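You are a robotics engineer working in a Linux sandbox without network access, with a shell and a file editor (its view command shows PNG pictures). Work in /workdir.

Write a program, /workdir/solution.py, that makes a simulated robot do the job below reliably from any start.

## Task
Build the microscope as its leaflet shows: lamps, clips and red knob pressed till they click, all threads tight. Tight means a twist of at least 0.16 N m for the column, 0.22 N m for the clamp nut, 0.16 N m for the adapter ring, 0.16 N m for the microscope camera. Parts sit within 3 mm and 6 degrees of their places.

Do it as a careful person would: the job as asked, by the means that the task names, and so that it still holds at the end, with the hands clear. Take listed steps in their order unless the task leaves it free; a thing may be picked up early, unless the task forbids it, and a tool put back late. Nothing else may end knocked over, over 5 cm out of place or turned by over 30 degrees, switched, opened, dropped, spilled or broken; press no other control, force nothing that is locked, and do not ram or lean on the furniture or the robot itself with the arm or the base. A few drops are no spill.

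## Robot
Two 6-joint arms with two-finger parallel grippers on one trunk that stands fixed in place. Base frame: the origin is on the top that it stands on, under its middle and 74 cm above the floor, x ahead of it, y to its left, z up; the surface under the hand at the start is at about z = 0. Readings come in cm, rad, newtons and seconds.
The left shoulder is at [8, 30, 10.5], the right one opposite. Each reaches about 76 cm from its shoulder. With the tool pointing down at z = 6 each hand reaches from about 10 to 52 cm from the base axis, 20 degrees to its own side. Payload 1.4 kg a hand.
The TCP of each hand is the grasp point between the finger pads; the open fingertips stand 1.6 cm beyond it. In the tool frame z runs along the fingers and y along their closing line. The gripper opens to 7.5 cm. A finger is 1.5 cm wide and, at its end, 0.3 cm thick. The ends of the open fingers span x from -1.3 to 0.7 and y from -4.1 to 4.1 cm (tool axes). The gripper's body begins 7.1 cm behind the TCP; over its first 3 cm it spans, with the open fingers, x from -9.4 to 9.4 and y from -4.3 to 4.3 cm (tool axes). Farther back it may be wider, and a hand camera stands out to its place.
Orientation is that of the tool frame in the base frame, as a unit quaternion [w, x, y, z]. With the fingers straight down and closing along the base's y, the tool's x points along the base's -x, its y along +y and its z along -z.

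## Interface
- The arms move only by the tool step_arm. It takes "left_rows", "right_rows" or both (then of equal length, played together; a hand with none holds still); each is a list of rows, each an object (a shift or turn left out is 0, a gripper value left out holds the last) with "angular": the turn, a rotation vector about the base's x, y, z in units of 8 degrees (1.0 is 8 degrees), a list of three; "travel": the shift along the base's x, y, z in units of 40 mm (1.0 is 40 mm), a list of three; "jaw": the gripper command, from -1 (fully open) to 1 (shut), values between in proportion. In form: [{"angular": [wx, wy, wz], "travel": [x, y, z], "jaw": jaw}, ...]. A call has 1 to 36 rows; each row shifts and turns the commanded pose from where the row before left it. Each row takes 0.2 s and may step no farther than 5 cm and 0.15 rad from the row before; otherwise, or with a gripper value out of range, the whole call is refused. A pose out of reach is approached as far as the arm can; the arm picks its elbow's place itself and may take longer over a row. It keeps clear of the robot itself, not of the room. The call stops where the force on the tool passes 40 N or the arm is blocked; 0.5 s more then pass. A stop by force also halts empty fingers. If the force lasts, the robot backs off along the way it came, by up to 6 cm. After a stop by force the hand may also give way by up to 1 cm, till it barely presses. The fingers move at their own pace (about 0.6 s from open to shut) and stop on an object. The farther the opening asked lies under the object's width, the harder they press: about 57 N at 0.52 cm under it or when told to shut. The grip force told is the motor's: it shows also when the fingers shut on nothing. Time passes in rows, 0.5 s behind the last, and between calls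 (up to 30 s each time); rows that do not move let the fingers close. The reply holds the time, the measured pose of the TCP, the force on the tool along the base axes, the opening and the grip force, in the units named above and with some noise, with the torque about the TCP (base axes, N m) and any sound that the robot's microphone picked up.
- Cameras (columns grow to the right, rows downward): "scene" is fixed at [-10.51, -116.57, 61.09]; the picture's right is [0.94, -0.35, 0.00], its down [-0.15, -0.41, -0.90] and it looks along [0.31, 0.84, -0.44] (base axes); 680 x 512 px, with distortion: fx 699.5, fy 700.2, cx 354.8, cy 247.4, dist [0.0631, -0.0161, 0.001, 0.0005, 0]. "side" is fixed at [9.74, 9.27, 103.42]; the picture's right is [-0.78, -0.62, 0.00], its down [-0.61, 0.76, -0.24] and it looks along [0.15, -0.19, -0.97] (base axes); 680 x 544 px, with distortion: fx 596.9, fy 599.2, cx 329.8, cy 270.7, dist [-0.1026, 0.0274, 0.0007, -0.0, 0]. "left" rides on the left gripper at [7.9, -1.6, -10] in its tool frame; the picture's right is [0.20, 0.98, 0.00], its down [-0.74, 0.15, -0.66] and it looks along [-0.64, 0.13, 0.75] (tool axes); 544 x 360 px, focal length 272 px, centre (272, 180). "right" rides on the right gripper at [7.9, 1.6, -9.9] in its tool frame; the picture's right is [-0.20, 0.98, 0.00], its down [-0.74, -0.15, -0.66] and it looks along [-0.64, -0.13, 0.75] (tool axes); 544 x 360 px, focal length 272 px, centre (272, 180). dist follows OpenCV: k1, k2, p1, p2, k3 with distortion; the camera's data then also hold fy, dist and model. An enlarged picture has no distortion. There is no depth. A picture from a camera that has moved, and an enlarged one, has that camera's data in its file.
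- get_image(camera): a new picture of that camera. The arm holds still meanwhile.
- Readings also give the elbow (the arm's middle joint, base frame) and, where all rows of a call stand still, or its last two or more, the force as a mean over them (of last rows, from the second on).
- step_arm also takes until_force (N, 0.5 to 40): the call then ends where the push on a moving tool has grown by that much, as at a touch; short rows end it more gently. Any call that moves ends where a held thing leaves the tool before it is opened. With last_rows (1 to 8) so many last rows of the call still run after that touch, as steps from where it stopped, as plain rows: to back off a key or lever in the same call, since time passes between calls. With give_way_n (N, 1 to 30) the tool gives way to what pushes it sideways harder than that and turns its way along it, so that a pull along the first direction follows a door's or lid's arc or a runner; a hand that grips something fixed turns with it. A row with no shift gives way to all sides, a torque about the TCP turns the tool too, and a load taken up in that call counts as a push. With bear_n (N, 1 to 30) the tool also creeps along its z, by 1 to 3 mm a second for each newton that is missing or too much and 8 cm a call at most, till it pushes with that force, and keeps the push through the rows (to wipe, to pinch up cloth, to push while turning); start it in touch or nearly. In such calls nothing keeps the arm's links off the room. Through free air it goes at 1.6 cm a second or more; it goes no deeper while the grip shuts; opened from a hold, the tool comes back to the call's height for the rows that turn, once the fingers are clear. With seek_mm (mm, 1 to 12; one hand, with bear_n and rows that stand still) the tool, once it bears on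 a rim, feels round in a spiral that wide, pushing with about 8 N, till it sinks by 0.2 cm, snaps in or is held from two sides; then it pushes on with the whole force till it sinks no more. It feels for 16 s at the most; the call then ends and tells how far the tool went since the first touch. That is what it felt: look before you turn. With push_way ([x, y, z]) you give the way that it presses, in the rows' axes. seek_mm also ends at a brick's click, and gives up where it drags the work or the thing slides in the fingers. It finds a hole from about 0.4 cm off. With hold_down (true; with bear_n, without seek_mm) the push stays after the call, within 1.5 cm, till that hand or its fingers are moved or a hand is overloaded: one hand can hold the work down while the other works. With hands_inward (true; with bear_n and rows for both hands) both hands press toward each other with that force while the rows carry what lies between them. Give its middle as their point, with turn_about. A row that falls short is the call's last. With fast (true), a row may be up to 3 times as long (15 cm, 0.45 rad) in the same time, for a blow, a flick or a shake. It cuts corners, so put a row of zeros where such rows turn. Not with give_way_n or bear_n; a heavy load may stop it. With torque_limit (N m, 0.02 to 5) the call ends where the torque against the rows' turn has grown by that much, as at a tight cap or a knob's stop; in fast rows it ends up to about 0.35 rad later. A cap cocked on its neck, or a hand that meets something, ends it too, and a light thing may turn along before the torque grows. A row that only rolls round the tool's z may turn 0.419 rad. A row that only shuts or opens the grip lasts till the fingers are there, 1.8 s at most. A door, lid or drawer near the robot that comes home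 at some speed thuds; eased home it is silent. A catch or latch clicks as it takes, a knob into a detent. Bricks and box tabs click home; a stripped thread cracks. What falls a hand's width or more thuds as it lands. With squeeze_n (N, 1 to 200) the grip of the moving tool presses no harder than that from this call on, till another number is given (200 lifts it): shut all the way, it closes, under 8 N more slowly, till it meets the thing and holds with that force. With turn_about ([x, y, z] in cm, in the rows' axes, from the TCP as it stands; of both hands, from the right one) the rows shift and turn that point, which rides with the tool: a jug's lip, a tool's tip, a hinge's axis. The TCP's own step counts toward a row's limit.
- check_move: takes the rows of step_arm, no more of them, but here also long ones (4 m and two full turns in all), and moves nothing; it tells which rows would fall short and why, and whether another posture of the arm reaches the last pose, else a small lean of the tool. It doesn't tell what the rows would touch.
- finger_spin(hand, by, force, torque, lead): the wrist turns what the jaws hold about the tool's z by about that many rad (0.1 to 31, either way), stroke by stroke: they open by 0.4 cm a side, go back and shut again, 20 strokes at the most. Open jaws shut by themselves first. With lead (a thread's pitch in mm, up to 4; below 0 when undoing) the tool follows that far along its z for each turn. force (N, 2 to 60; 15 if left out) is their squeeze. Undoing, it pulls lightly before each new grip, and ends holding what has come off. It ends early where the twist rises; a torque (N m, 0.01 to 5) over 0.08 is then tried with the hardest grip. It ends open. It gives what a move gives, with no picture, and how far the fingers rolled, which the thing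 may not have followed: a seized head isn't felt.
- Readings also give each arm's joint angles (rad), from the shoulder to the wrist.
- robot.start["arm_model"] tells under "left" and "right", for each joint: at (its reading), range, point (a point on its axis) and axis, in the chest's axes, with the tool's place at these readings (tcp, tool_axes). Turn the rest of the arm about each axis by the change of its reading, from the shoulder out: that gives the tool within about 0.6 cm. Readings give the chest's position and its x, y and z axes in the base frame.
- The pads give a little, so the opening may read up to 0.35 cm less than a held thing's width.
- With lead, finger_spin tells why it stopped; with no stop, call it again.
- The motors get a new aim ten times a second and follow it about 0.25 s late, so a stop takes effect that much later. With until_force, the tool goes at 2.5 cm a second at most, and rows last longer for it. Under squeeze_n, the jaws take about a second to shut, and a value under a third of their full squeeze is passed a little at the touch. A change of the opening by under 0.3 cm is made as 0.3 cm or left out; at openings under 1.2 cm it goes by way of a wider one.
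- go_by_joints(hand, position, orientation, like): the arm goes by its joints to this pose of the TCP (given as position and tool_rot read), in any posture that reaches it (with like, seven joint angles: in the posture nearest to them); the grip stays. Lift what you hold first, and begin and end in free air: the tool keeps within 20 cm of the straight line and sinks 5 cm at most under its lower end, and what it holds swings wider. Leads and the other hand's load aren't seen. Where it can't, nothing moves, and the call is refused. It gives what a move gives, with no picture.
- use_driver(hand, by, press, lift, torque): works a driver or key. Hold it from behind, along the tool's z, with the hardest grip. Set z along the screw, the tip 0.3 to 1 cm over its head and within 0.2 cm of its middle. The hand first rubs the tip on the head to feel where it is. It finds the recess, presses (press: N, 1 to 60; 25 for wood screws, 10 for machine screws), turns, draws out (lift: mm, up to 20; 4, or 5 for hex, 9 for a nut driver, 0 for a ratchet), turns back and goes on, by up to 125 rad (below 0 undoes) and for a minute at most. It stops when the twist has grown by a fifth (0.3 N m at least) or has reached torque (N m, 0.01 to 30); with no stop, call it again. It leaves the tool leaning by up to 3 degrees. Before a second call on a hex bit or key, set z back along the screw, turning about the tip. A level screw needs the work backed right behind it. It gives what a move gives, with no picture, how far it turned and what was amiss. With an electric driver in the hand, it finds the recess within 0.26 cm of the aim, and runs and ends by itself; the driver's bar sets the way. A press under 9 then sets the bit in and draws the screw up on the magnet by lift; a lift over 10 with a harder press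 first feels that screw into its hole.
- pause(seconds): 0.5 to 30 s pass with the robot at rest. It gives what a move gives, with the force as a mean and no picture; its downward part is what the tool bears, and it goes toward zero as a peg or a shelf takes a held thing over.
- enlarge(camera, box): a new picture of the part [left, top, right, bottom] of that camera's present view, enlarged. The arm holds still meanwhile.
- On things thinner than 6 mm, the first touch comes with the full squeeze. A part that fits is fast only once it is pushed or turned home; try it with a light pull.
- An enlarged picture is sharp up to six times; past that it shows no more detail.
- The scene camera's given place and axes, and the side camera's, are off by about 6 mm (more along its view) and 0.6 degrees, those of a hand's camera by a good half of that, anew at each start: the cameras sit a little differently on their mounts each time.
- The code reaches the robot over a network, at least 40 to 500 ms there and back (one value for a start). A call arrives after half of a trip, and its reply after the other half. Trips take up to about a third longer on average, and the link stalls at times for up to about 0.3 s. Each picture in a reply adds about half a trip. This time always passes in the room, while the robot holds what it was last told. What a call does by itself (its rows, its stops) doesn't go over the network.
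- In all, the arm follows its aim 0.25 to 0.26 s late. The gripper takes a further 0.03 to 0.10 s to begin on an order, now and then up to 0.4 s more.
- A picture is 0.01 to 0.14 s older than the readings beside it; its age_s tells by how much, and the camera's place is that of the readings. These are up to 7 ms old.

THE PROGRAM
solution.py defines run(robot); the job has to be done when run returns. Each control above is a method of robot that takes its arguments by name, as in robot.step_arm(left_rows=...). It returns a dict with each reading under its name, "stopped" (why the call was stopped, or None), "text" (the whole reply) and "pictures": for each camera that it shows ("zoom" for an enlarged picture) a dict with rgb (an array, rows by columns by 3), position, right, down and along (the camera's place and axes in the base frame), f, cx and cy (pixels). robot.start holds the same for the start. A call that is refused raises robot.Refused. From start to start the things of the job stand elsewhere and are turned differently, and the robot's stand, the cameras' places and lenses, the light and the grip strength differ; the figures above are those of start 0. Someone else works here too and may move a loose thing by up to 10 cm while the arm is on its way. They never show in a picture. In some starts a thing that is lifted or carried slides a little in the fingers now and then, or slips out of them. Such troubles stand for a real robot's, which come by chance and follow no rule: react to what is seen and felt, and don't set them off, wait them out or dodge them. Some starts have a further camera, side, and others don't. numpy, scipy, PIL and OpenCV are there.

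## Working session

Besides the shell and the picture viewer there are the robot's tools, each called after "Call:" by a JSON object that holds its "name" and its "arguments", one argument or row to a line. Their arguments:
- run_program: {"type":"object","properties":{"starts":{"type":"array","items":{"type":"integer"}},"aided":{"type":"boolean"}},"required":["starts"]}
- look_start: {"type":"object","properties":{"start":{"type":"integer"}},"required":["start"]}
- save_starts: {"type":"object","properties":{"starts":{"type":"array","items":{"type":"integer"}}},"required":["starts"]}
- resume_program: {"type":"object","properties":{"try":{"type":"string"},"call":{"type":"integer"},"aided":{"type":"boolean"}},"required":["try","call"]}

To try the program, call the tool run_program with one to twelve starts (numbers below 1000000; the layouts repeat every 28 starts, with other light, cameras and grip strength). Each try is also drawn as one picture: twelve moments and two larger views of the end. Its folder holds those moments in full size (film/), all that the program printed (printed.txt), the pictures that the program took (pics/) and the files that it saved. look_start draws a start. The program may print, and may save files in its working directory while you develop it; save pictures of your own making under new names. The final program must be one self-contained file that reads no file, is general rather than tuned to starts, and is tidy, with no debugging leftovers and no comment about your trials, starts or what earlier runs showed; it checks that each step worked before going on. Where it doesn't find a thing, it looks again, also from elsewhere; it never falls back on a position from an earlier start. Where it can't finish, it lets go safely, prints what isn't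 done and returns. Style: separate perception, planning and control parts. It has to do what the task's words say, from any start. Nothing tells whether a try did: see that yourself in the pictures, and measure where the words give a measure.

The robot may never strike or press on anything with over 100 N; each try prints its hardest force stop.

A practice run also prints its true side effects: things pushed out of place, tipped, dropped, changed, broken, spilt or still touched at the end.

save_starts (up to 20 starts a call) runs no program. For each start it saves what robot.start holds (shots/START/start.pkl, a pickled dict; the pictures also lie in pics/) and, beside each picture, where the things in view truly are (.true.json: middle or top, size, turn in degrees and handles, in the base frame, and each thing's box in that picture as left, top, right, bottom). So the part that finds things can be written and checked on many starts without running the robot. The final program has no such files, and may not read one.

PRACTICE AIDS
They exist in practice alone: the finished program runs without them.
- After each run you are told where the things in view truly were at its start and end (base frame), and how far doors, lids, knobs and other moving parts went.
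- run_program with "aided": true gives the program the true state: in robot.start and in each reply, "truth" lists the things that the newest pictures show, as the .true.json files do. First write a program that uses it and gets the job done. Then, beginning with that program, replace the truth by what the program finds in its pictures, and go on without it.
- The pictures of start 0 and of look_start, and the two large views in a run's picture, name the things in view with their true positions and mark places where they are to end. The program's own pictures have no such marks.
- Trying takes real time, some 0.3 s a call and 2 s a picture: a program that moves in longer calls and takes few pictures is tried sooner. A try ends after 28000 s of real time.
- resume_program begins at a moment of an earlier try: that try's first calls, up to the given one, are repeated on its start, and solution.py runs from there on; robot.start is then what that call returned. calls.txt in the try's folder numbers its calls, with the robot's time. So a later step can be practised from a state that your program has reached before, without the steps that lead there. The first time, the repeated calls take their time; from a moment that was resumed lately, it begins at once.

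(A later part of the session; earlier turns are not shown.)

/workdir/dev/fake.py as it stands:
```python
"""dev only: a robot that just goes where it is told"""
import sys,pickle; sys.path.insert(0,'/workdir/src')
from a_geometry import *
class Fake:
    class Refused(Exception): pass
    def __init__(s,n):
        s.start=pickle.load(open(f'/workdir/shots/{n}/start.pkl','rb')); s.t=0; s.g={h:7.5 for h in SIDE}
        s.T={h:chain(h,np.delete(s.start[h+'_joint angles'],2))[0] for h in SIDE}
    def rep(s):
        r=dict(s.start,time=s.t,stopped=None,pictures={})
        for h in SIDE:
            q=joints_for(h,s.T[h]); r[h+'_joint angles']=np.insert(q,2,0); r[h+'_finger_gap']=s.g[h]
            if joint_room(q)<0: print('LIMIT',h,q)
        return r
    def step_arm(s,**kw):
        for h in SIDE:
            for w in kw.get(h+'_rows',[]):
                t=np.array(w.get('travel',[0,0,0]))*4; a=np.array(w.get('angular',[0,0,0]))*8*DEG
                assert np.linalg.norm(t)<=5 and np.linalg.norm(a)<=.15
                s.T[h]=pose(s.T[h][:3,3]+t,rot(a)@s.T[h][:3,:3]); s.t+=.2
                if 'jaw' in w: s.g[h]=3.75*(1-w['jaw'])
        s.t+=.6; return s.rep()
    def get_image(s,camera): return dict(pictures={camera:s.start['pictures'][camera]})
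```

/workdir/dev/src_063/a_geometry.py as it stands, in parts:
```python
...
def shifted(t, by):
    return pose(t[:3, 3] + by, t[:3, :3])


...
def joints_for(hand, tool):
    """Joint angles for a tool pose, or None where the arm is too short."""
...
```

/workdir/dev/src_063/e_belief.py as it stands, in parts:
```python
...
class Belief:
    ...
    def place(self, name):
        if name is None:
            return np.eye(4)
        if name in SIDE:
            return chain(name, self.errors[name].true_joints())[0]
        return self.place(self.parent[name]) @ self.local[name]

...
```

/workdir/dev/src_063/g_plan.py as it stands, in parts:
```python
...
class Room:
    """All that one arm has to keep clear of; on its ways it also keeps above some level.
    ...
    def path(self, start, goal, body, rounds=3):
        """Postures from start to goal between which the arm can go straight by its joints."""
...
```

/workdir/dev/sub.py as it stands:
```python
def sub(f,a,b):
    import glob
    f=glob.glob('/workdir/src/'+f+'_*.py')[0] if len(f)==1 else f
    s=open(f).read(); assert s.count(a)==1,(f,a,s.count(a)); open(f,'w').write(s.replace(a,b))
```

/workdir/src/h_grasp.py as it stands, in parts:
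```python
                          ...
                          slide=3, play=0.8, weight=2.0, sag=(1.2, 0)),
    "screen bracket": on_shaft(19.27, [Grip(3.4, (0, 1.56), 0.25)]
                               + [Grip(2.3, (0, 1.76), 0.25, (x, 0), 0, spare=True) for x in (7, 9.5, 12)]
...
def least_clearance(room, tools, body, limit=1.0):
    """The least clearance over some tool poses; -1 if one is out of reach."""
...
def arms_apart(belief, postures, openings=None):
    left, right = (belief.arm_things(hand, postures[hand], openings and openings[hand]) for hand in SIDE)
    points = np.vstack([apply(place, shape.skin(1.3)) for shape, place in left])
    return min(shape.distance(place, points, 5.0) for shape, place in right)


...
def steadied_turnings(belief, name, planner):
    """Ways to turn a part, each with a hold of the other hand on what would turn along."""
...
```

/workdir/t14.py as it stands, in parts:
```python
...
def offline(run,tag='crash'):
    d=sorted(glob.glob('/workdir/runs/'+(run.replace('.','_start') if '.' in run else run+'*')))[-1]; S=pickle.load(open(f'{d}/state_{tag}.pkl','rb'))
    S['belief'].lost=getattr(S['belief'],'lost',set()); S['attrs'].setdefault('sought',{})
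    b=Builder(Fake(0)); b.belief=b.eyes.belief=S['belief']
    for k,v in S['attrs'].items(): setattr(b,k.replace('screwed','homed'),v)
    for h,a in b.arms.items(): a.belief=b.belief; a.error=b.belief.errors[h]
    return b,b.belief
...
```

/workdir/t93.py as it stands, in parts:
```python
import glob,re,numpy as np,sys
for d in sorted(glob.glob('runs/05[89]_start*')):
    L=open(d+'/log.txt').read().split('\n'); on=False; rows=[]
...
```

```bash
cd /workdir && python - <<'EOF'
import sys; sys.path.insert(0,'dev')
from sub import sub
sub('l','''        squeeze = self.thread.squeeze
        for _ in range(8):''','''        squeeze, first = self.thread.squeeze, len(self.twists)
        for _ in range(8):''')
sub('l','''np.mean(sorted(self.twists[-10:])[-4:])''','''np.mean(sorted(self.twists[first:][-10:])[-4:])''')
EOF
cat > t95.py <<'EOF'
from t14 import *
for r in sorted(glob.glob('runs/05[89]_start*')):
    r=r[5:].replace('_start','.')
    try: b,B=offline(r,'nut')
    except FileNotFoundError: continue
    t=time.time(); w=steadied_turnings(B,'nut',b.planner); 
    if not w: print(r,'NONE'); continue
    turning,taking=w[0][1]; place=B.place('screen bracket'); out=(place@taking.grip.frame)[:3,2]
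    d=[]
    for s,op in((0,taking.grip.ajar),(3.1,taking.grip.ajar),(2.3,0.8)):
        q=joints_for(taking.hand,shifted(place@taking.hold,s*out))
        d.append(-1 if q is None else min(arms_apart(B,{turning.hand:joints_for(turning.hand,tool),taking.hand:q},{turning.hand:4.9,taking.hand:op}) for tool in turning.arc(0,turning.length)))
    room=Room(B,taking.hand,['screen bracket'],other_arm=False)
    print(r,len(w),turning.hand,round(turning.length/DEG),taking.grip.at,round(taking.lean/DEG),out.round(2),np.round(d,1),'clear %.1f'%least_clearance(room,[shifted(place@taking.hold,s*out) for s in(1,2,3.1)],taking.body),'%.0fs'%(time.time()-t))
EOF
timeout 550 python t95.py
```

```text
058.112 174 left 90 (13.5, 0.88) -7 [-0.99 -0.13  0.  ] [3.4 3.1 3.1] clear 1.0 7s
058.113 177 left 96 (13.5, 0.88) -42 [-0.99  0.12  0.01] [5. 5. 5.] clear 1.0 5s
058.114 168 left 90 (13.5, 0.88) -6 [-1.    0.04  0.01] [3.2 2.9 2.9] clear 1.0 5s
058.115 171 left 108 (13.5, 0.88) 61 [-0.99 -0.11  0.01] [5. 5. 5.] clear 1.0 5s
058.117 177 left 108 (13.5, 0.88) 28 [-1.    0.04  0.  ] [2.8 2.9 3.3] clear 1.0 5s
058.118 168 left 90 (13.5, 0.88) -28 [-0.99  0.12  0.  ] [3.2 3.4 3.1] clear 1.0 4s
058.119 166 left 96 (13.5, 0.88) -7 [-0.99 -0.15  0.01] [3.3 3.1 3. ] clear 1.0 4s
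058.120 172 left 78 (13.5, 0.88) -28 [-0.98  0.18  0.01] [3.3 3.4 3.2] clear 1.0 4s
058.121 183 left 114 (13.5, 0.88) 70 [-1.    0.07  0.01] [5. 5. 5.] clear 1.0 5s
058.122 168 left 84 (13.5, 0.88) -35 [-0.99  0.14  0.  ] [4.9 5.  4.9] clear 1.0 4s
058.123 173 left 102 (13.5, 0.88) -28 [-1.    0.01  0.01] [3.1 3.3 3.1] clear 1.0 5s
059.126 170 left 96 (13.5, 0.88) -21 [-1.   -0.07  0.01] [3.3 3.3 3.2] clear 1.0 4s
059.127 169 left 90 (13.5, 0.88) -21 [-1.    0.01  0.01] [4.5 4.6 4.6] clear 1.0 4s
059.128 164 left 90 (13.5, 0.88) -7 [-1.   -0.07  0.01] [3.3 3.1 3. ] clear 1.0 4s
059.129 174 left 108 (13.5, 0.88) -21 [-1.   -0.07  0.01] [3.2 3.2 3.1] clear 1.0 5s
059.131 163 left 90 (13.5, 0.88) 54 [-1.   -0.06  0.01] [5. 5. 5.] clear 1.0 4s
059.133 172 left 114 (13.5, 0.88) -28 [-1.   -0.01  0.01] [3.2 3.3 3.1] clear 1.0 5s
059.134 176 left 120 (13.5, 0.88) -28 [-0.99 -0.1   0.  ] [3.4 3.5 3.3] clear 1.0 5s
059.135 172 left 114 (13.5, 0.88) 28 [-1.   -0.03  0.02] [2.8 3.  3.4] clear 1.0 5s
```

```bash
cd /workdir && cat solution.py && cat dev/nutlab.py && cat dev/devrun.py && cat dev/probe.py && wc -l src/*.py
```

```text
import sys; sys.path.insert(0,'/workdir/dev')
from nutlab import *
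def run(robot):
    robot,b,B,S=resume(robot,'059.135','nut')
    def main():
        PARTS['nut'].thread.drags=None
        s=Screwing(b,'nut')
        swing(b,s,105,5); swing(b,s,105,5); swing(b,s,5,105); swing(b,s,5,85)
        for k in range(6):
            if swing(b,s,5,105,8,0.5)>0.5: break
        snap(b,'forth')
        swing(b,s,70,40,12); swing(b,s,20,60,16,0.55)
    guard(b,main)
"""dev only: what turns when the nut is twisted (aided truth)"""
import sys; sys.path.insert(0,'/workdir/dev')
from devrun import *
class T: cam=None
def zoom(b,point,half,camera='scene'):
    r=D.rec
    if T.cam is None: T.cam=r.get_image(camera=camera)['pictures'][camera]
    c=T.cam; d=point-np.array(c['position']); z=d@np.array(c['along'])
    u=c['cx']+c['f']*(d@np.array(c['right']))/z; v=c['cy']+c['f']*(d@np.array(c['down']))/z
    return r.enlarge(camera=camera,box=[int(u-half),int(v-half),int(u+half),int(v+half)])
def things(r):
    t=r.get('truth') or []
    return t.get('things',t) if isinstance(t,dict) else t
def snap(b,tag,full=False):
    try:
        base=b.belief.place('base'); r=zoom(b,apply(base,np.array([*COLUMN_AT,21.5])),22)
        L=things(r)
        log('SNAP',tag,L if full else ' | '.join('%s %s z%s t%s'%(t['name'],t['yaw'],t['centre'][2],t['tilt']) for t in L))
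    except Exception as e: log('SNAP failed',repr(e))
def hand_angle(s): return -rotvec(s.arm.tool@inv(s.turning.tool(0)))[2]/DEG
def curve(b,s,tag,top=0.55,n=14,step=1.3,squeeze=200,snaps=()):
    s.turn(s.at+np.sign(step)*0.01*DEG,squeeze); t0=hand_angle(s); out=[(0,round(s.twists[-1],2))]; a0=s.at
    for k in range(1,n):
        t=s.turn(a0+k*step*DEG,squeeze); out.append((round(hand_angle(s)-t0,1),None if t is None else round(t,2)))
        if k in snaps: snap(b,'%s %s'%(tag,out[-1]))
        if t is None or t>top: break
    log('AUDIT',tag,' '.join('%s:%s'%o for o in out)); s.arm.relax()
def swing(b,s,a0,a1,n=1,top=0.45,squeeze=200):
    s.arm.line(*s.arc(a0*DEG),step=1.9,opening=s.turning.grip.round_about); s.at=a0*DEG
    s.turn(s.at+0.01*DEG,squeeze); t0=hand_angle(s); out=[]
    for a in np.linspace(a0,a1,n+1)[1:]:
        t=s.turn(a*DEG,squeeze); out.append('%.1f:%.2f'%((hand_angle(s)-t0+180)%360-180,t))
        if t>top: break
    s.arm.relax(); log('AUDIT',a0,a1,' '.join(out)); return t
"""dev only: logging, overlays, checkpoints"""
import sys,os,time,pickle,traceback; sys.path[:0]=['/workdir/dev','/workdir/src']
from rec import Rec
from m_build import *
np.set_printoptions(suppress=True,precision=2,linewidth=200)
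class D: pass
def log(*w):
    D.f.write(f'{D.rec.n-1+D.n0} '+' '.join('%.2f'%x if isinstance(x,float) else str(x) for x in w)+'\n'); D.f.flush()
def overlay(eyes,view,name,fit):
    view.dev=getattr(view,'dev',[]); sh=shape_of(name)
    o=Outline(view,sh,fit.place,eyes.belief.things([name]),300) if fit.count else None
    if o is not None and len(o.points):
        px=view.project(apply(fit.place,o.points)); D.rec.note(n=view.n,name=name,camera=view.camera,place=fit.place,share=fit.share,tools={h:(eyes.belief.place(h+" fingers"),eyes.belief.opening[h]) for h in SIDE},px=px.astype(np.float32),ok=np.abs(o.match(px,2*fit.tolerance))<fit.tolerance)
def start(robot,n0=0):
    D.rec=Rec(robot); D.f=open('log.txt','w'); D.t0=time.time(); D.n0=n0
    for m in list(sys.modules.values()):
        if getattr(m,'__file__',None) and '/workdir/src/' in m.__file__: m.log=log; m.checkpoint=keep
    om,ov=Eyes.measure,Eyes.view
    def view(s,*a):
        v=ov(s,*a); v.n=D.rec.n-1; return v
    def measure(s,v,name,*a,**k):
        f=om(s,v,name,*a,**k)
        if f.count: log('   fit',v.hand[0],name,f.count,'%.2f/%.1f'%(f.share,f.surprise),'' if f.sound else 'BAD'); overlay(s,v,name,f)
        return f
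    Eyes.view,Eyes.measure=view,measure
    return D.rec
def save(b,tag,**kw):
    pickle.dump(dict(belief=b.belief,weights={h:a.weight for h,a in b.arms.items()},arms={h:(a.aim,a.trim) for h,a in b.arms.items()},attrs={k:v for k,v in vars(b).items() if k not in('robot','belief','eyes','arms') and not callable(v)},call=D.rec.n-1+D.n0,**kw),open(f'state_{tag}.pkl','wb')); log('SAVED',tag,'wall %d cpu %d'%(time.time()-D.t0,time.process_time()))
def keep(b,tag):
    save(b,tag if tag!='trouble' else 'trouble%d'%(D.rec.n-1+D.n0))
    D.bad=getattr(D,'bad',0)+1 if tag=='trouble' else 0
    if D.bad>3 or time.time()-D.t0>getattr(D,'limit',7200): raise RuntimeError('cut off')
def resume(robot,run,tag,call=None):
    """belief from a checkpoint; robot.start is the reply of that call"""
    import glob
    d=sorted(glob.glob('/workdir/runs/'+(run.replace('.','_start') if '.' in run else run+'*')))[-1]
    S=pickle.load(open(f'{d}/state_{tag}.pkl','rb')); S['call']=call or S['call']; open('n0','w').write(str(S['call']))
    S['belief'].lost=getattr(S['belief'],'lost',set()); S['attrs'].setdefault('sought',{})
    robot=start(robot,S['call']); b=Builder(robot,S['belief'])
    for k,v in S.get('attrs',{}).items(): setattr(b,k.replace('screwed','homed'),v)
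    for h,(aim,trim) in S.get('arms',{}).items(): b.arms[h].aim,b.arms[h].trim=aim,trim
    for h,w in S.get('weights',{}).items(): b.arms[h].weight=w
    if b.load:
        l=b.load; old=l.grip; l.part=PARTS[l.name]; l.grip=l.planned.grip=min(l.part.grips,key=lambda g:abs(g.width-old.width)+abs(g.tip-old.tip)+np.abs(np.subtract(g.at,old.at)).sum())
    return robot,b,b.belief,S
def heard(r): return [l for l in r['text'].split('\n') if not l.startswith(('left_','right_','time','chest','left joints','right joints','stops so'))]
def guard(b,f):
    try: f()
    except Exception as e:
        save(b,'crash'); tb=traceback.extract_tb(e.__traceback__); print('CRASH',D.rec.n-1+D.n0,repr(e),[f'{os.path.basename(t.filename)[:1]}:{t.name}:{t.lineno}' for t in tb[1:]])
def replay_aims(b,run,call):
    """bring the arms' aims from the checkpoint that `run` began with up to its call `call`"""
    import glob; from rec import load
    d=sorted(glob.glob('/workdir/runs/'+(run.replace('.','_start') if '.' in run else run+'*')))[-1]; n0=int(open(d+'/n0').read()); open('n0','w').write(str(call)); D.n0=call
    for n,name,kw,r in load(d):
        if name!='step_arm' or n+n0>call: continue
        for h,a in b.arms.items():
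            for w in kw.get(h+'_rows',[]): a.aim=pose(a.aim[:3,3]+4*np.array(w.get('travel',[0,0,0])),rot(np.array(w.get('angular',[0,0,0]))*8*DEG)@a.aim[:3,:3])
            if r['stopped'] and h+'_rows' in kw: a.aim=chain(h,np.delete(r[h+'_joint angles'],2))[0]
Builder.tell=lambda s,n: None
import sys; sys.path.insert(0,'/workdir/dev')
from devrun import *
def run(robot):
    b=Builder(start(robot)); guard(b,b.build)
   192 src/a_geometry.py
   236 src/b_solids.py
   200 src/c_kit.py
   188 src/d_sight.py
   191 src/e_belief.py
   310 src/f_find.py
   264 src/g_plan.py
   548 src/h_grasp.py
   197 src/i_control.py
   281 src/j_crew.py
   431 src/k_job.py
   225 src/l_screw.py
   283 src/m_build.py
  3546 total
```

```bash
cd /workdir && cat src/l_screw.py
```

```text
from k_job import *

# =====================================================================================
# The job, part 2: threads.
# =====================================================================================


class Screwing:
    """One hand at a part on its thread, turning it stroke by stroke; at is the hand's angle along the stroke."""

    is_steadied = False

    def __init__(self, crew, name):
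        self.crew, self.belief, self.name, self.thread = crew, crew.belief, name, PARTS[name].thread
        self.on_lens, self.twists = "lens" in self.belief.lineage(name), []
        self.turning = self.prepare(*self.choose())
        self.arm, self.at, self.turned = crew.arms[self.turning.hand], self.turning.length / 2, 0.0
        log("TURN", name, self.arm.hand, self.turning.lean / DEG, self.turning.length / DEG, self.turning.grip.tip)
        room = crew.room(self.arm.hand, other_arm=not crew.may_move(OTHER[self.arm.hand]))
        self.hover = way_out(room, self.arc(self.at)[0], self.turning.body)
        if self.hover is None:
            raise NoWay(f"no way to the {name}")
        self.arm.open(self.turning.grip.round_about)
        crew.go(self.arm.hand, self.arm.posture(self.hover), self.turning.arc(0, self.turning.length)[::3])
        crew.eyes.measure_all(crew.eyes.picture(self.arm.hand))
        if not self.look() and not crew.confirm(name, OTHER[self.arm.hand]):
            raise Missing(name)
        self.arm.line(self.arc(self.at)[0])

    def choose(self):
        """How one hand is to turn the part, and how the other one is to hold what would turn along."""
        belief, name, drags = self.belief, self.name, self.is_steadied and self.thread.drags
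        ways = ([way for _, way in steadied_turnings(belief, name, self.crew.planner)] if drags else
                [(turning, None) for turning in turnings(belief, name)])
        for turning, taking in ways[:25]:
            stops = [(turning, turning.tool(turning.length / 2, 0.1))]
            stops += [(taking, belief.place(drags) @ taking.hold)] if drags else []
            if all(way_out(self.crew.room(way.hand, other_arm=False), tool, way.body) is not None for way, tool in stops):
                return turning, taking
        raise NoWay(f"no way to turn the {name}")

    def prepare(self, turning, taking):
        return turning

    @property
    def height(self):
        return self.crew.miss_of(self.name)[2]

    def arc(self, end):
        return self.turning.arc(self.at, end, self.height)[1:]

    def look(self):
        foot = points_of(self.name, self.belief.place(self.name) @ upright(0, 0, -1), (-1, 5.5))
        return self.crew.inspect(self.arm.hand, self.name, foot)

    def square(self, angle):
        """The first angle from a given one on at which the fingers meet the part's faces squarely."""
        if is_round(self.name):
            return angle
        yaw = yaw_of(self.belief.place(self.name)) - self.turning.facing
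        return angle + (self.turning.first - angle - yaw + 3 * DEG) % (np.pi / 2) - 3 * DEG

    def reach_back(self, start):
        """Swing the open hand to where the next stroke can begin."""
        for opening in (self.turning.grip.round_about, None):
            goal = self.square(start)
            if opening or abs(goal - self.at) > 2 * DEG:
                self.arm.line(*self.arc(goal), step=1.9, opening=opening)
                self.at = goal
                self.look()

    def steered(self, tools):
        """Strokes on the lens tend to swing the focus arm round the column: lean against that on the way."""
        if not self.on_lens or self.crew.busy:
            return tools
        swing = np.clip(1.5 * ARM_LENGTH * self.crew.miss_of("focus arm")[5], -0.8, 0.8)
        aside = swing * self.belief.place("focus arm")[:3, 0]
        return [shifted(tool, -aside * min(1, (len(tools) - 1 - i) / 2)) for i, tool in enumerate(tools)]

    def turn(self, end, squeeze):
        """Grip the part if need be, and turn it; tells the twist at the end, or None if the fingers came off."""
        arm, belief, angle = self.arm, self.belief, end - self.at
        grip = dict(opening=0, squeeze_n=squeeze) if belief.opening[arm.hand] > self.turning.grip.width + 0.4 else {}
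        try:
            arm.line(*self.steered(self.arc(end)), push=2, step=1.9, rest=1, **grip)
            twist = np.sign(angle) * arm.twist(belief.place(self.name)[:3, 3])
        except Trouble:
            twist, short = None, rotvec(arm.tool @ inv(self.turning.tool(end)))[2]
            end, angle = end - short, angle - short
        self.at, self.turned = end, self.turned + max(angle, 0.1)
        descent = min(self.thread.pitch * angle / (2 * np.pi), max(self.height, 0))
        belief.local[self.name] = belief.local[self.name] @ upright(0, 0, -descent, -angle)
        belief.loosen(self.name, spread((0.008, 0.008, 0.04 * abs(angle)), (0.2, 0.2, 5 * shows_yaw(self.name))))
        belief.loosen("base", in_plane(belief.place("base"), 0.01, 0.05, 0, 0))
        self.crew.allow_creep(0.8 if self.on_lens else 0.35)
        self.twists.append(twist or 0.0)
        log("turn", angle / DEG, twist, arm.force, self.crew.miss_of("focus arm")[5] / DEG if self.on_lens else 0.0, self.height, belief.opening[arm.hand])
        return twist

    def stroke(self, squeeze, most=np.inf):
        """One stroke, in short pieces where it may meet a firm seat; tells the twist at its end."""
        self.reach_back(max(0, (self.turning.length - most) / 2) if is_round(self.name) else 0)
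        end, wary = min(self.turning.length, self.at + most), self.height < 0.17 and not self.on_lens
        for angle in np.linspace(self.at, end, 2 + int((end - self.at) / (36 * DEG)) * wary)[1:]:
            twist = self.turn(angle, squeeze)
            if twist is None or twist > 0.24:
                break
        return twist or 0.0

    def run_down(self, turns):
        """Make some turns, or fewer if the part meets with a twist; tells whether it did."""
        goal = self.turned + 2 * np.pi * turns
        while self.turned < goal:
            if self.stroke(self.thread.squeeze) > 0.24:
                return True
        return False

    def tighten(self):
        """Turn on till a fresh grip, too, meets with more than the twist that is asked for and the arm's own friction."""
        squeeze, first = self.thread.squeeze, len(self.twists)
        for _ in range(8):
            if not self.run_down(9):
                raise Trouble(f"the {self.name} turns without getting tight")
            twist = self.stroke(squeeze, 25 * DEG)
            friction = np.clip(np.median(self.twists[:5]), 0.03, 0.15)
            if max(twist - 0.2, np.mean(sorted(self.twists[first:][-10:])[-4:]) - friction - 0.06) > self.thread.tight:
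                return
            squeeze = min(squeeze * (1.25 if twist > 0.2 else 1), 200)
        raise Trouble(f"the {self.name} doesn't get tight")

    def leave(self):
        self.arm.line(*self.arc(self.turning.length / 2), step=1.9, opening=self.turning.grip.round_about)
        self.look()
        self.arm.line(self.hover)


class Clamping(Screwing):
    """A hand at the nut, while the other one keeps the screen bracket from turning along.

    A bracket that is held is always a little cocked, and stops the nut before it clamps the arms.  So the nut is eased
    again, and drawn tight while the bracket only leans on the fingertips."""

    is_steadied = True

    def prepare(self, turning, taking):
        self.crew.steady([(0, taking)])
        return turning

    def ease(self, angle):
        strokes = 1 + int(angle / self.turning.length)
        for _ in range(strokes):
            self.reach_back(angle / strokes)
            self.turn(0.0, self.thread.squeeze)

    def tighten(self):
        super().tighten()
        self.ease(200 * DEG)
        self.crew.bar()
        super().tighten()

    def leave(self):
        super().leave()
        self.crew.busy.clear()
        self.crew.withdraw(OTHER[self.arm.hand])


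class Ratchet(Screwing):
    """A hand at the camera, whose lens lies loosely in its arm.

    While the other hand holds the lens, a turn of the camera draws both threads between them tight; while it doesn't,
    all three parts turn together."""

    is_steadied = True

    def prepare(self, turning, taking):
        self.pinch, self.holder = taking, self.crew.arms[taking.hand]
        self.low = turning.whole.first - turning.first
        self.high = self.low + turning.length
        log("RATCHET", self.low / DEG, self.high / DEG, taking.lean / DEG, taking.heading / DEG)
        return turning.whole

    def pull(self, piece, squeeze, enough):
        """One stroke against the held lens, piece by piece till the twist is enough; tells the greatest one."""
        most = 0.0
        for angle in np.linspace(self.low, self.high, 2 + int((self.high - self.low) / piece))[1:]:
            twist = self.turn(angle, squeeze)
            most = max(most, twist or 0.0)
            if twist is None or most > enough:
                break
        self.arm.relax()
        return most

    def tighten(self):
        """Pull till two strokes running meet with well over the twist asked for and the arm's own friction."""
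        crew, squeeze, enough, twists = self.crew, self.thread.squeeze, self.thread.tight + 0.28, []
        self.reach_back(max(0, self.low - np.pi / 2))
        self.turn(self.low, squeeze)
        crew.busy.add(self.arm.hand)
        crew.close_on(self.thread.drags, [(0, self.pinch)], squeeze)
        while len(twists) < 14:
            twists.append(self.pull((4 if squeeze > self.thread.squeeze else 10) * DEG, squeeze, enough))
            self.holder.open(self.pinch.grip.ajar)
            if len(twists) > 1 and min(twists[-2:]) > enough:
                return self.dismiss_holder()
            self.turn(self.low, squeeze)
            squeeze = min(squeeze * (1.3 if twists[-1] > 0.25 else 1), 200)
            crew.shut_on(self.thread.drags, self.pinch, squeeze)
        raise Trouble(f"the {self.name} doesn't get tight")

    def dismiss_holder(self):
        self.holder.relax()
        self.holder.open(self.pinch.grip.opening)
        self.crew.withdraw(self.holder.hand)
        self.crew.park(self.holder.hand, [self.arm.posture(tool) for tool in self.turning.arc(0, self.turning.length)[::3]])
        self.crew.busy.clear()

    def face_front(self):
        """Turn the camera till it is square with the base."""
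        for _ in range(6):
            self.reach_back(0)
            askew = self.crew.yaw_on_base(self.name)
            log("askew", askew / DEG)
            if abs(askew) < 1.5 * DEG:
                break
            self.turn(min((self.at + askew + 4 * DEG) % np.pi - 4 * DEG, self.turning.length), self.thread.squeeze)
```

```bash
cd /workdir && cat src/m_build.py
```

```text
from l_screw import *

# =====================================================================================
# The job, part 3: the order of things, and what to do when a step has not come off.
# =====================================================================================

UNFIXED = ("clip", "lamp", "ring light", "monitor")


class Builder(Handler):
    def __init__(self, robot, belief=None):
        super().__init__(robot, belief)
        self.done = []

    def build(self):
        self.persist(self.survey)
        for _ in range(3):
            for name in self.left_to_do():
                self.persist(self.install, name)
                self.done.append(name)
                self.tell(f"The {name} is home.")
                checkpoint(self, name)
            self.persist(self.look_over)
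            if not self.left_to_do():
                return self.persist(self.stand_back)
        raise Trouble("some parts don't stay in place")

    def tell(self, news):
        print(f"{max(arm.reply['time'] for arm in self.arms.values()):5.0f} s  {news}")

    def left_to_do(self):
        return [name for name in PARTS if name not in self.done]

    def install(self, name):
        if self.load is not None and self.load.name != name:
            self.lay_down(name)
        self.find_all()
        self.allow_settling()
        if self.belief.parent[name] != PARTS[name].host:
            putting = self.fetch(name)
            self.deliver(self.load, putting)
        self.finish(name)

    def finish(self, name):
        """Do what is left to do with a part that is on its host."""
        if PARTS[name].thread and name not in self.homed:
            {"column": self.screw, "nut": self.clamp, "adapter": self.run_on, "camera": self.ratchet}[name](name)
        for _ in range(0 if PARTS[name].thread else 3):
            if not self.is_home(name):
                self.set_right(name)
        if not self.is_home(name):
            raise Trouble(f"the {name} is not home")
        self.homed.add(name)
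        self.settle_down(name)
        if "camera" in self.homed:
            self.secure((1.4 if "monitor" in self.homed else 1.1) * DEG)

    def look_over(self):
        """Measure afresh the parts that a touch can shift or turn; one that has been disturbed is to be done again."""
        belief = self.belief
        self.done = [name for name in self.done if belief.parent[name] == PARTS[name].host]
        doubts = {name: spread(0.2, (4, 4, 3 * shows_yaw(name))) for name in self.done if kind(name) in UNFIXED}
        for name, doubt in doubts.items():
            belief.loosen(name, doubt)
        self.measure_arms()
        for name, doubt in doubts.items():
            if np.diag(belief.doubt(name, PARTS[name].host))[:3].min() > 0.17 ** 2 or not self.is_home(name, 5 * DEG):
                belief.loosen(name, doubt)
                if not self.relocate(name):
                    if name not in self.clicked:
                        raise Missing(name)
                elif not self.is_home(name, 5 * DEG):
                    self.done.remove(name)
            log("LOOKED OVER", name, self.miss_of(name) * SHOW, name in self.done)

    def stand_back(self):
        for hand in SIDE:
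            self.park(hand)

    # ---------------------------------------------------------------- parts on their hosts

    def is_home(self, name, askew=3 * DEG):
        part, miss = PARTS[name], self.miss_of(name)
        tilt = np.hypot(*miss[3:5])
        off = np.linalg.norm(miss[:3]) + 3 * tilt if part.is_poised else miss[2]
        return (off < 0.25 and abs(miss[5]) < askew and tilt < 5 * DEG + tilt_of(part.sag)
                and (part.joint != "click" or name in self.clicked))

    def set_right(self, name):
        """Take hold of a part on its host again, to turn it, lower it or press it home."""
        log("REDO", name)
        self.set_home(self.take_in_place(name, self.holds_in_place(name)))

    def settle_down(self, name):
        """Take a part to be on its seat, turned as it was last seen."""
        local = self.rest_of(name) @ upright(0, 0, 0, yaw_of(inv(PARTS[name].seat) @ self.belief.local[name]))
        self.belief.put(name, local, spread((0.04, 0.04, 0.06), (0.7, 0.7, shows_yaw(name))), PARTS[name].host)

    def allow_settling(self):
        """Parts that lie loosely on the microscope may have shifted a little."""
        for name in self.done:
            if PARTS[name].joint == "loose":
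                self.belief.loosen(name, spread(0.02, (0.4, 0.4, 0.6 * shows_yaw(name))))

    # ---------------------------------------------------------------- threads

    def screw(self, name, manner=Screwing):
        screwing = manner(self, name)
        screwing.tighten()
        screwing.leave()

    def clamp(self, name):
        self.screw(name, Clamping)
        self.clamped = True
        for clamped in (*ARMS, "washer"):
            self.settle_down(clamped)

    def run_on(self, name):
        """Run the adapter down till the lens turns along; it is drawn tight together with the camera."""
        screwing = Screwing(self, name)
        screwing.run_down(4.3)
        screwing.leave()

    def ratchet(self, name):
        ratchet = Ratchet(self, name)
        ratchet.run_down(4.3 if self.miss_of(name)[2] > 0.1 else 1.5)
        ratchet.tighten()
        ratchet.face_front()
        ratchet.leave()

    # ---------------------------------------------------------------- the three arms on the column

    def measure_arms(self):
        """Measure against the base how those of the arms are turned that are not held."""
        belief, arms = self.belief, [name for name in ARMS if self.belief.parent[name] == "base"]
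        for name in arms:
            self.settle_down(name)
        self.allow_creep(2.0)
        points = np.vstack([points_of(name, belief.place(name))[::3] for name in ("base", "column", *arms)])
        for asides in ((0.45, 1.4), (1.4, 0.45)):
            for hand, aside in zip(SIDE, asides):
                front = belief.place("base")[:3, :3] @ unit((-aside * SIDE[hand], -1, 0.9))
                self.view_from(hand, points, 28, lambda way: 5 * np.linalg.norm(way - front), belief.arm_things(OTHER[hand]))
                self.survey_site(hand, None, points)
            doubts = {name: np.sqrt(belief.doubt(name, "base")[5, 5]) for name in arms}
            log("ARMS", np.array([self.miss_of(name)[5] for name in arms]) / DEG, np.array([*doubts.values()]) / DEG)
            if max(doubts.values()) < 0.33 * DEG:
                break
        if max(doubts.values()) > DEG:
            raise Missing(max(doubts, key=doubts.get))
        return {name: self.miss_of(name)[5] for name in arms}

    def swing(self, name, yaw=0.0):
        """Turn a clamped arm to a yaw."""
        log("SWING", name, yaw / DEG)
        load = self.take_in_place(name, self.holds_in_place(name), yaw)
        for held in (load, self.steadied, load) if self.steadied else (load,):
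            self.square_up(held)
        self.set_down_in_place(load)

    def true_arms(self, yaws, within):
        """The arms creep round the column when they are worked on.  Under the nut they turn as one, unless one is held."""
        for attempt in range(5):
            yaws = self.measure_arms() if attempt else yaws
            low, high = min(yaws.values()), max(yaws.values())
            if max(-low, high) < within + 0.1 * attempt * DEG:
                return
            anchors = anchorings(self.belief, self.planner) if high - low > 1.2 * within else []
            if not anchors:
                self.swing("focus arm", yaws["focus arm"] - (low + high) / 2)
                continue
            self.steady(anchors)
            for name in ("focus arm", "lamp bracket"):
                if abs(self.measure_arms()[name]) > 0.7 * within:
                    self.swing(name)
            self.let_be()
        raise Trouble("the arms don't stay true")

    def secure(self, within):
        """Whenever the arms turn back they ease the nut, and tightening the nut drags them along a little."""
        yaws = self.measure_arms()
        for attempt in range(4):
            self.true_arms(yaws, within)
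            self.screw("nut")
            yaws = self.measure_arms()
            if max(np.abs([*yaws.values()])) < within + (0.15 + 0.1 * attempt) * DEG:
                return
        raise Trouble("the arms don't stay true when the nut is tightened")

    # ---------------------------------------------------------------- when a step has not come off

    def free_load(self, load):
        """Draw a held part out of its fit, or tell that it has left the hand."""
        arm, miss = self.arms[load.hand], load.miss()
        in_fit = np.hypot(*miss[:2]) < 1.0 and miss[2] < load.part.depth + 0.5
        if abs(arm.shut() + 0.15 - load.grip.width) > 0.6:
            if in_fit:
                self.belief.put(load.name, *self.landing(load))
            else:
                self.belief.hang(load.name, None)
            self.load, arm.weight = None, 0.0
            return False
        if in_fit and load.name in self.homed or self.has_clicked(load):
            self.set_down_in_place(load)
        elif in_fit:
            with suppress(Trouble):
                arm.line(load.swung(load.part.depth + 1.2), step=0.5)
        return True

    def clear_hands(self):
        self.swept, self.busy = [], set()
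        self.let_be()
        for hand, arm in self.arms.items():
            if not self.belief.held(hand):
                arm.relax()
                if arm.reply.get(hand + "_finger_force", 0) > 5:
                    arm.open(min(self.belief.opening[hand] + 1.2, OPEN))
                self.withdraw(hand)

    def recover(self, trouble):
        """Get the hands clear and the belief right again."""
        belief, load = self.belief, self.load
        missing = trouble.name if isinstance(trouble, Missing) else None
        if load is not None and not self.free_load(load):
            missing = load.name
        self.clear_hands()
        if missing and belief.root(missing) not in SIDE:
            for name in reversed(belief.lineage(missing)):
                if name in PARTS and belief.parent[name] is None or not self.relocate(name):
                    return self.find_again(name)
        elif isinstance(trouble, NoWay):
            for hand in filter(self.may_move, SIDE):
                with suppress(NoWay):
                    self.park(hand)
            if isinstance(trouble, HemmedIn) and self.attempt >= 2 and belief.parent[trouble.name] in (None, "tray"):
                self.make_room(trouble.name)

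    def make_room(self, name):
        other = obstacle(self.belief, name, self.attempt)
        log("MAKE ROOM", name, other)
        if other and self.load is None:
            planner = self.planner(other)
            ways = planner.resting_places(planner.pickings(), self.free_spots(other, name))
            self.pick_up(other, [(cost, way.first) for cost, way in ways])
            self.lay_down(name)

    def persist(self, step, *arguments):
        last = None
        for self.attempt in range(8):
            try:
                if last:
                    self.recover(last)
                return step(*arguments)
            except (Trouble, ValueError) as trouble:
                self.tell(f"Setback: {trouble}.")
                log("TROUBLE", trouble)
                checkpoint(self, "trouble")
                last = trouble
        raise last

    def lay_down(self, *shunned):
        """Put whatever is in a hand on a free spot of the table, away from some things."""
        load = self.load
        if load is not None and self.free_load(load) and self.load is not None:
            ways = self.planner(load.name).resting_places([(0.0, load.taking())], self.free_spots(load.name, *shunned))
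            if not ways:
                raise NoWay(f"no place to set the {load.name} down")
            self.put_aside(load, ways[0][1].place)

    def give_up(self, trouble):
        for step in (self.lay_down, self.clear_hands, self.stand_back):
            with suppress(Exception):
                step()
        self.tell(f"Stopped: {trouble}. Not done: {', '.join(self.left_to_do()) or 'the last look, standing back'}.")


def run(robot):
    builder = Builder(robot)
    try:
        builder.build()
        builder.tell("The microscope is built.")
    except Exception as trouble:
        builder.give_up(trouble)
```

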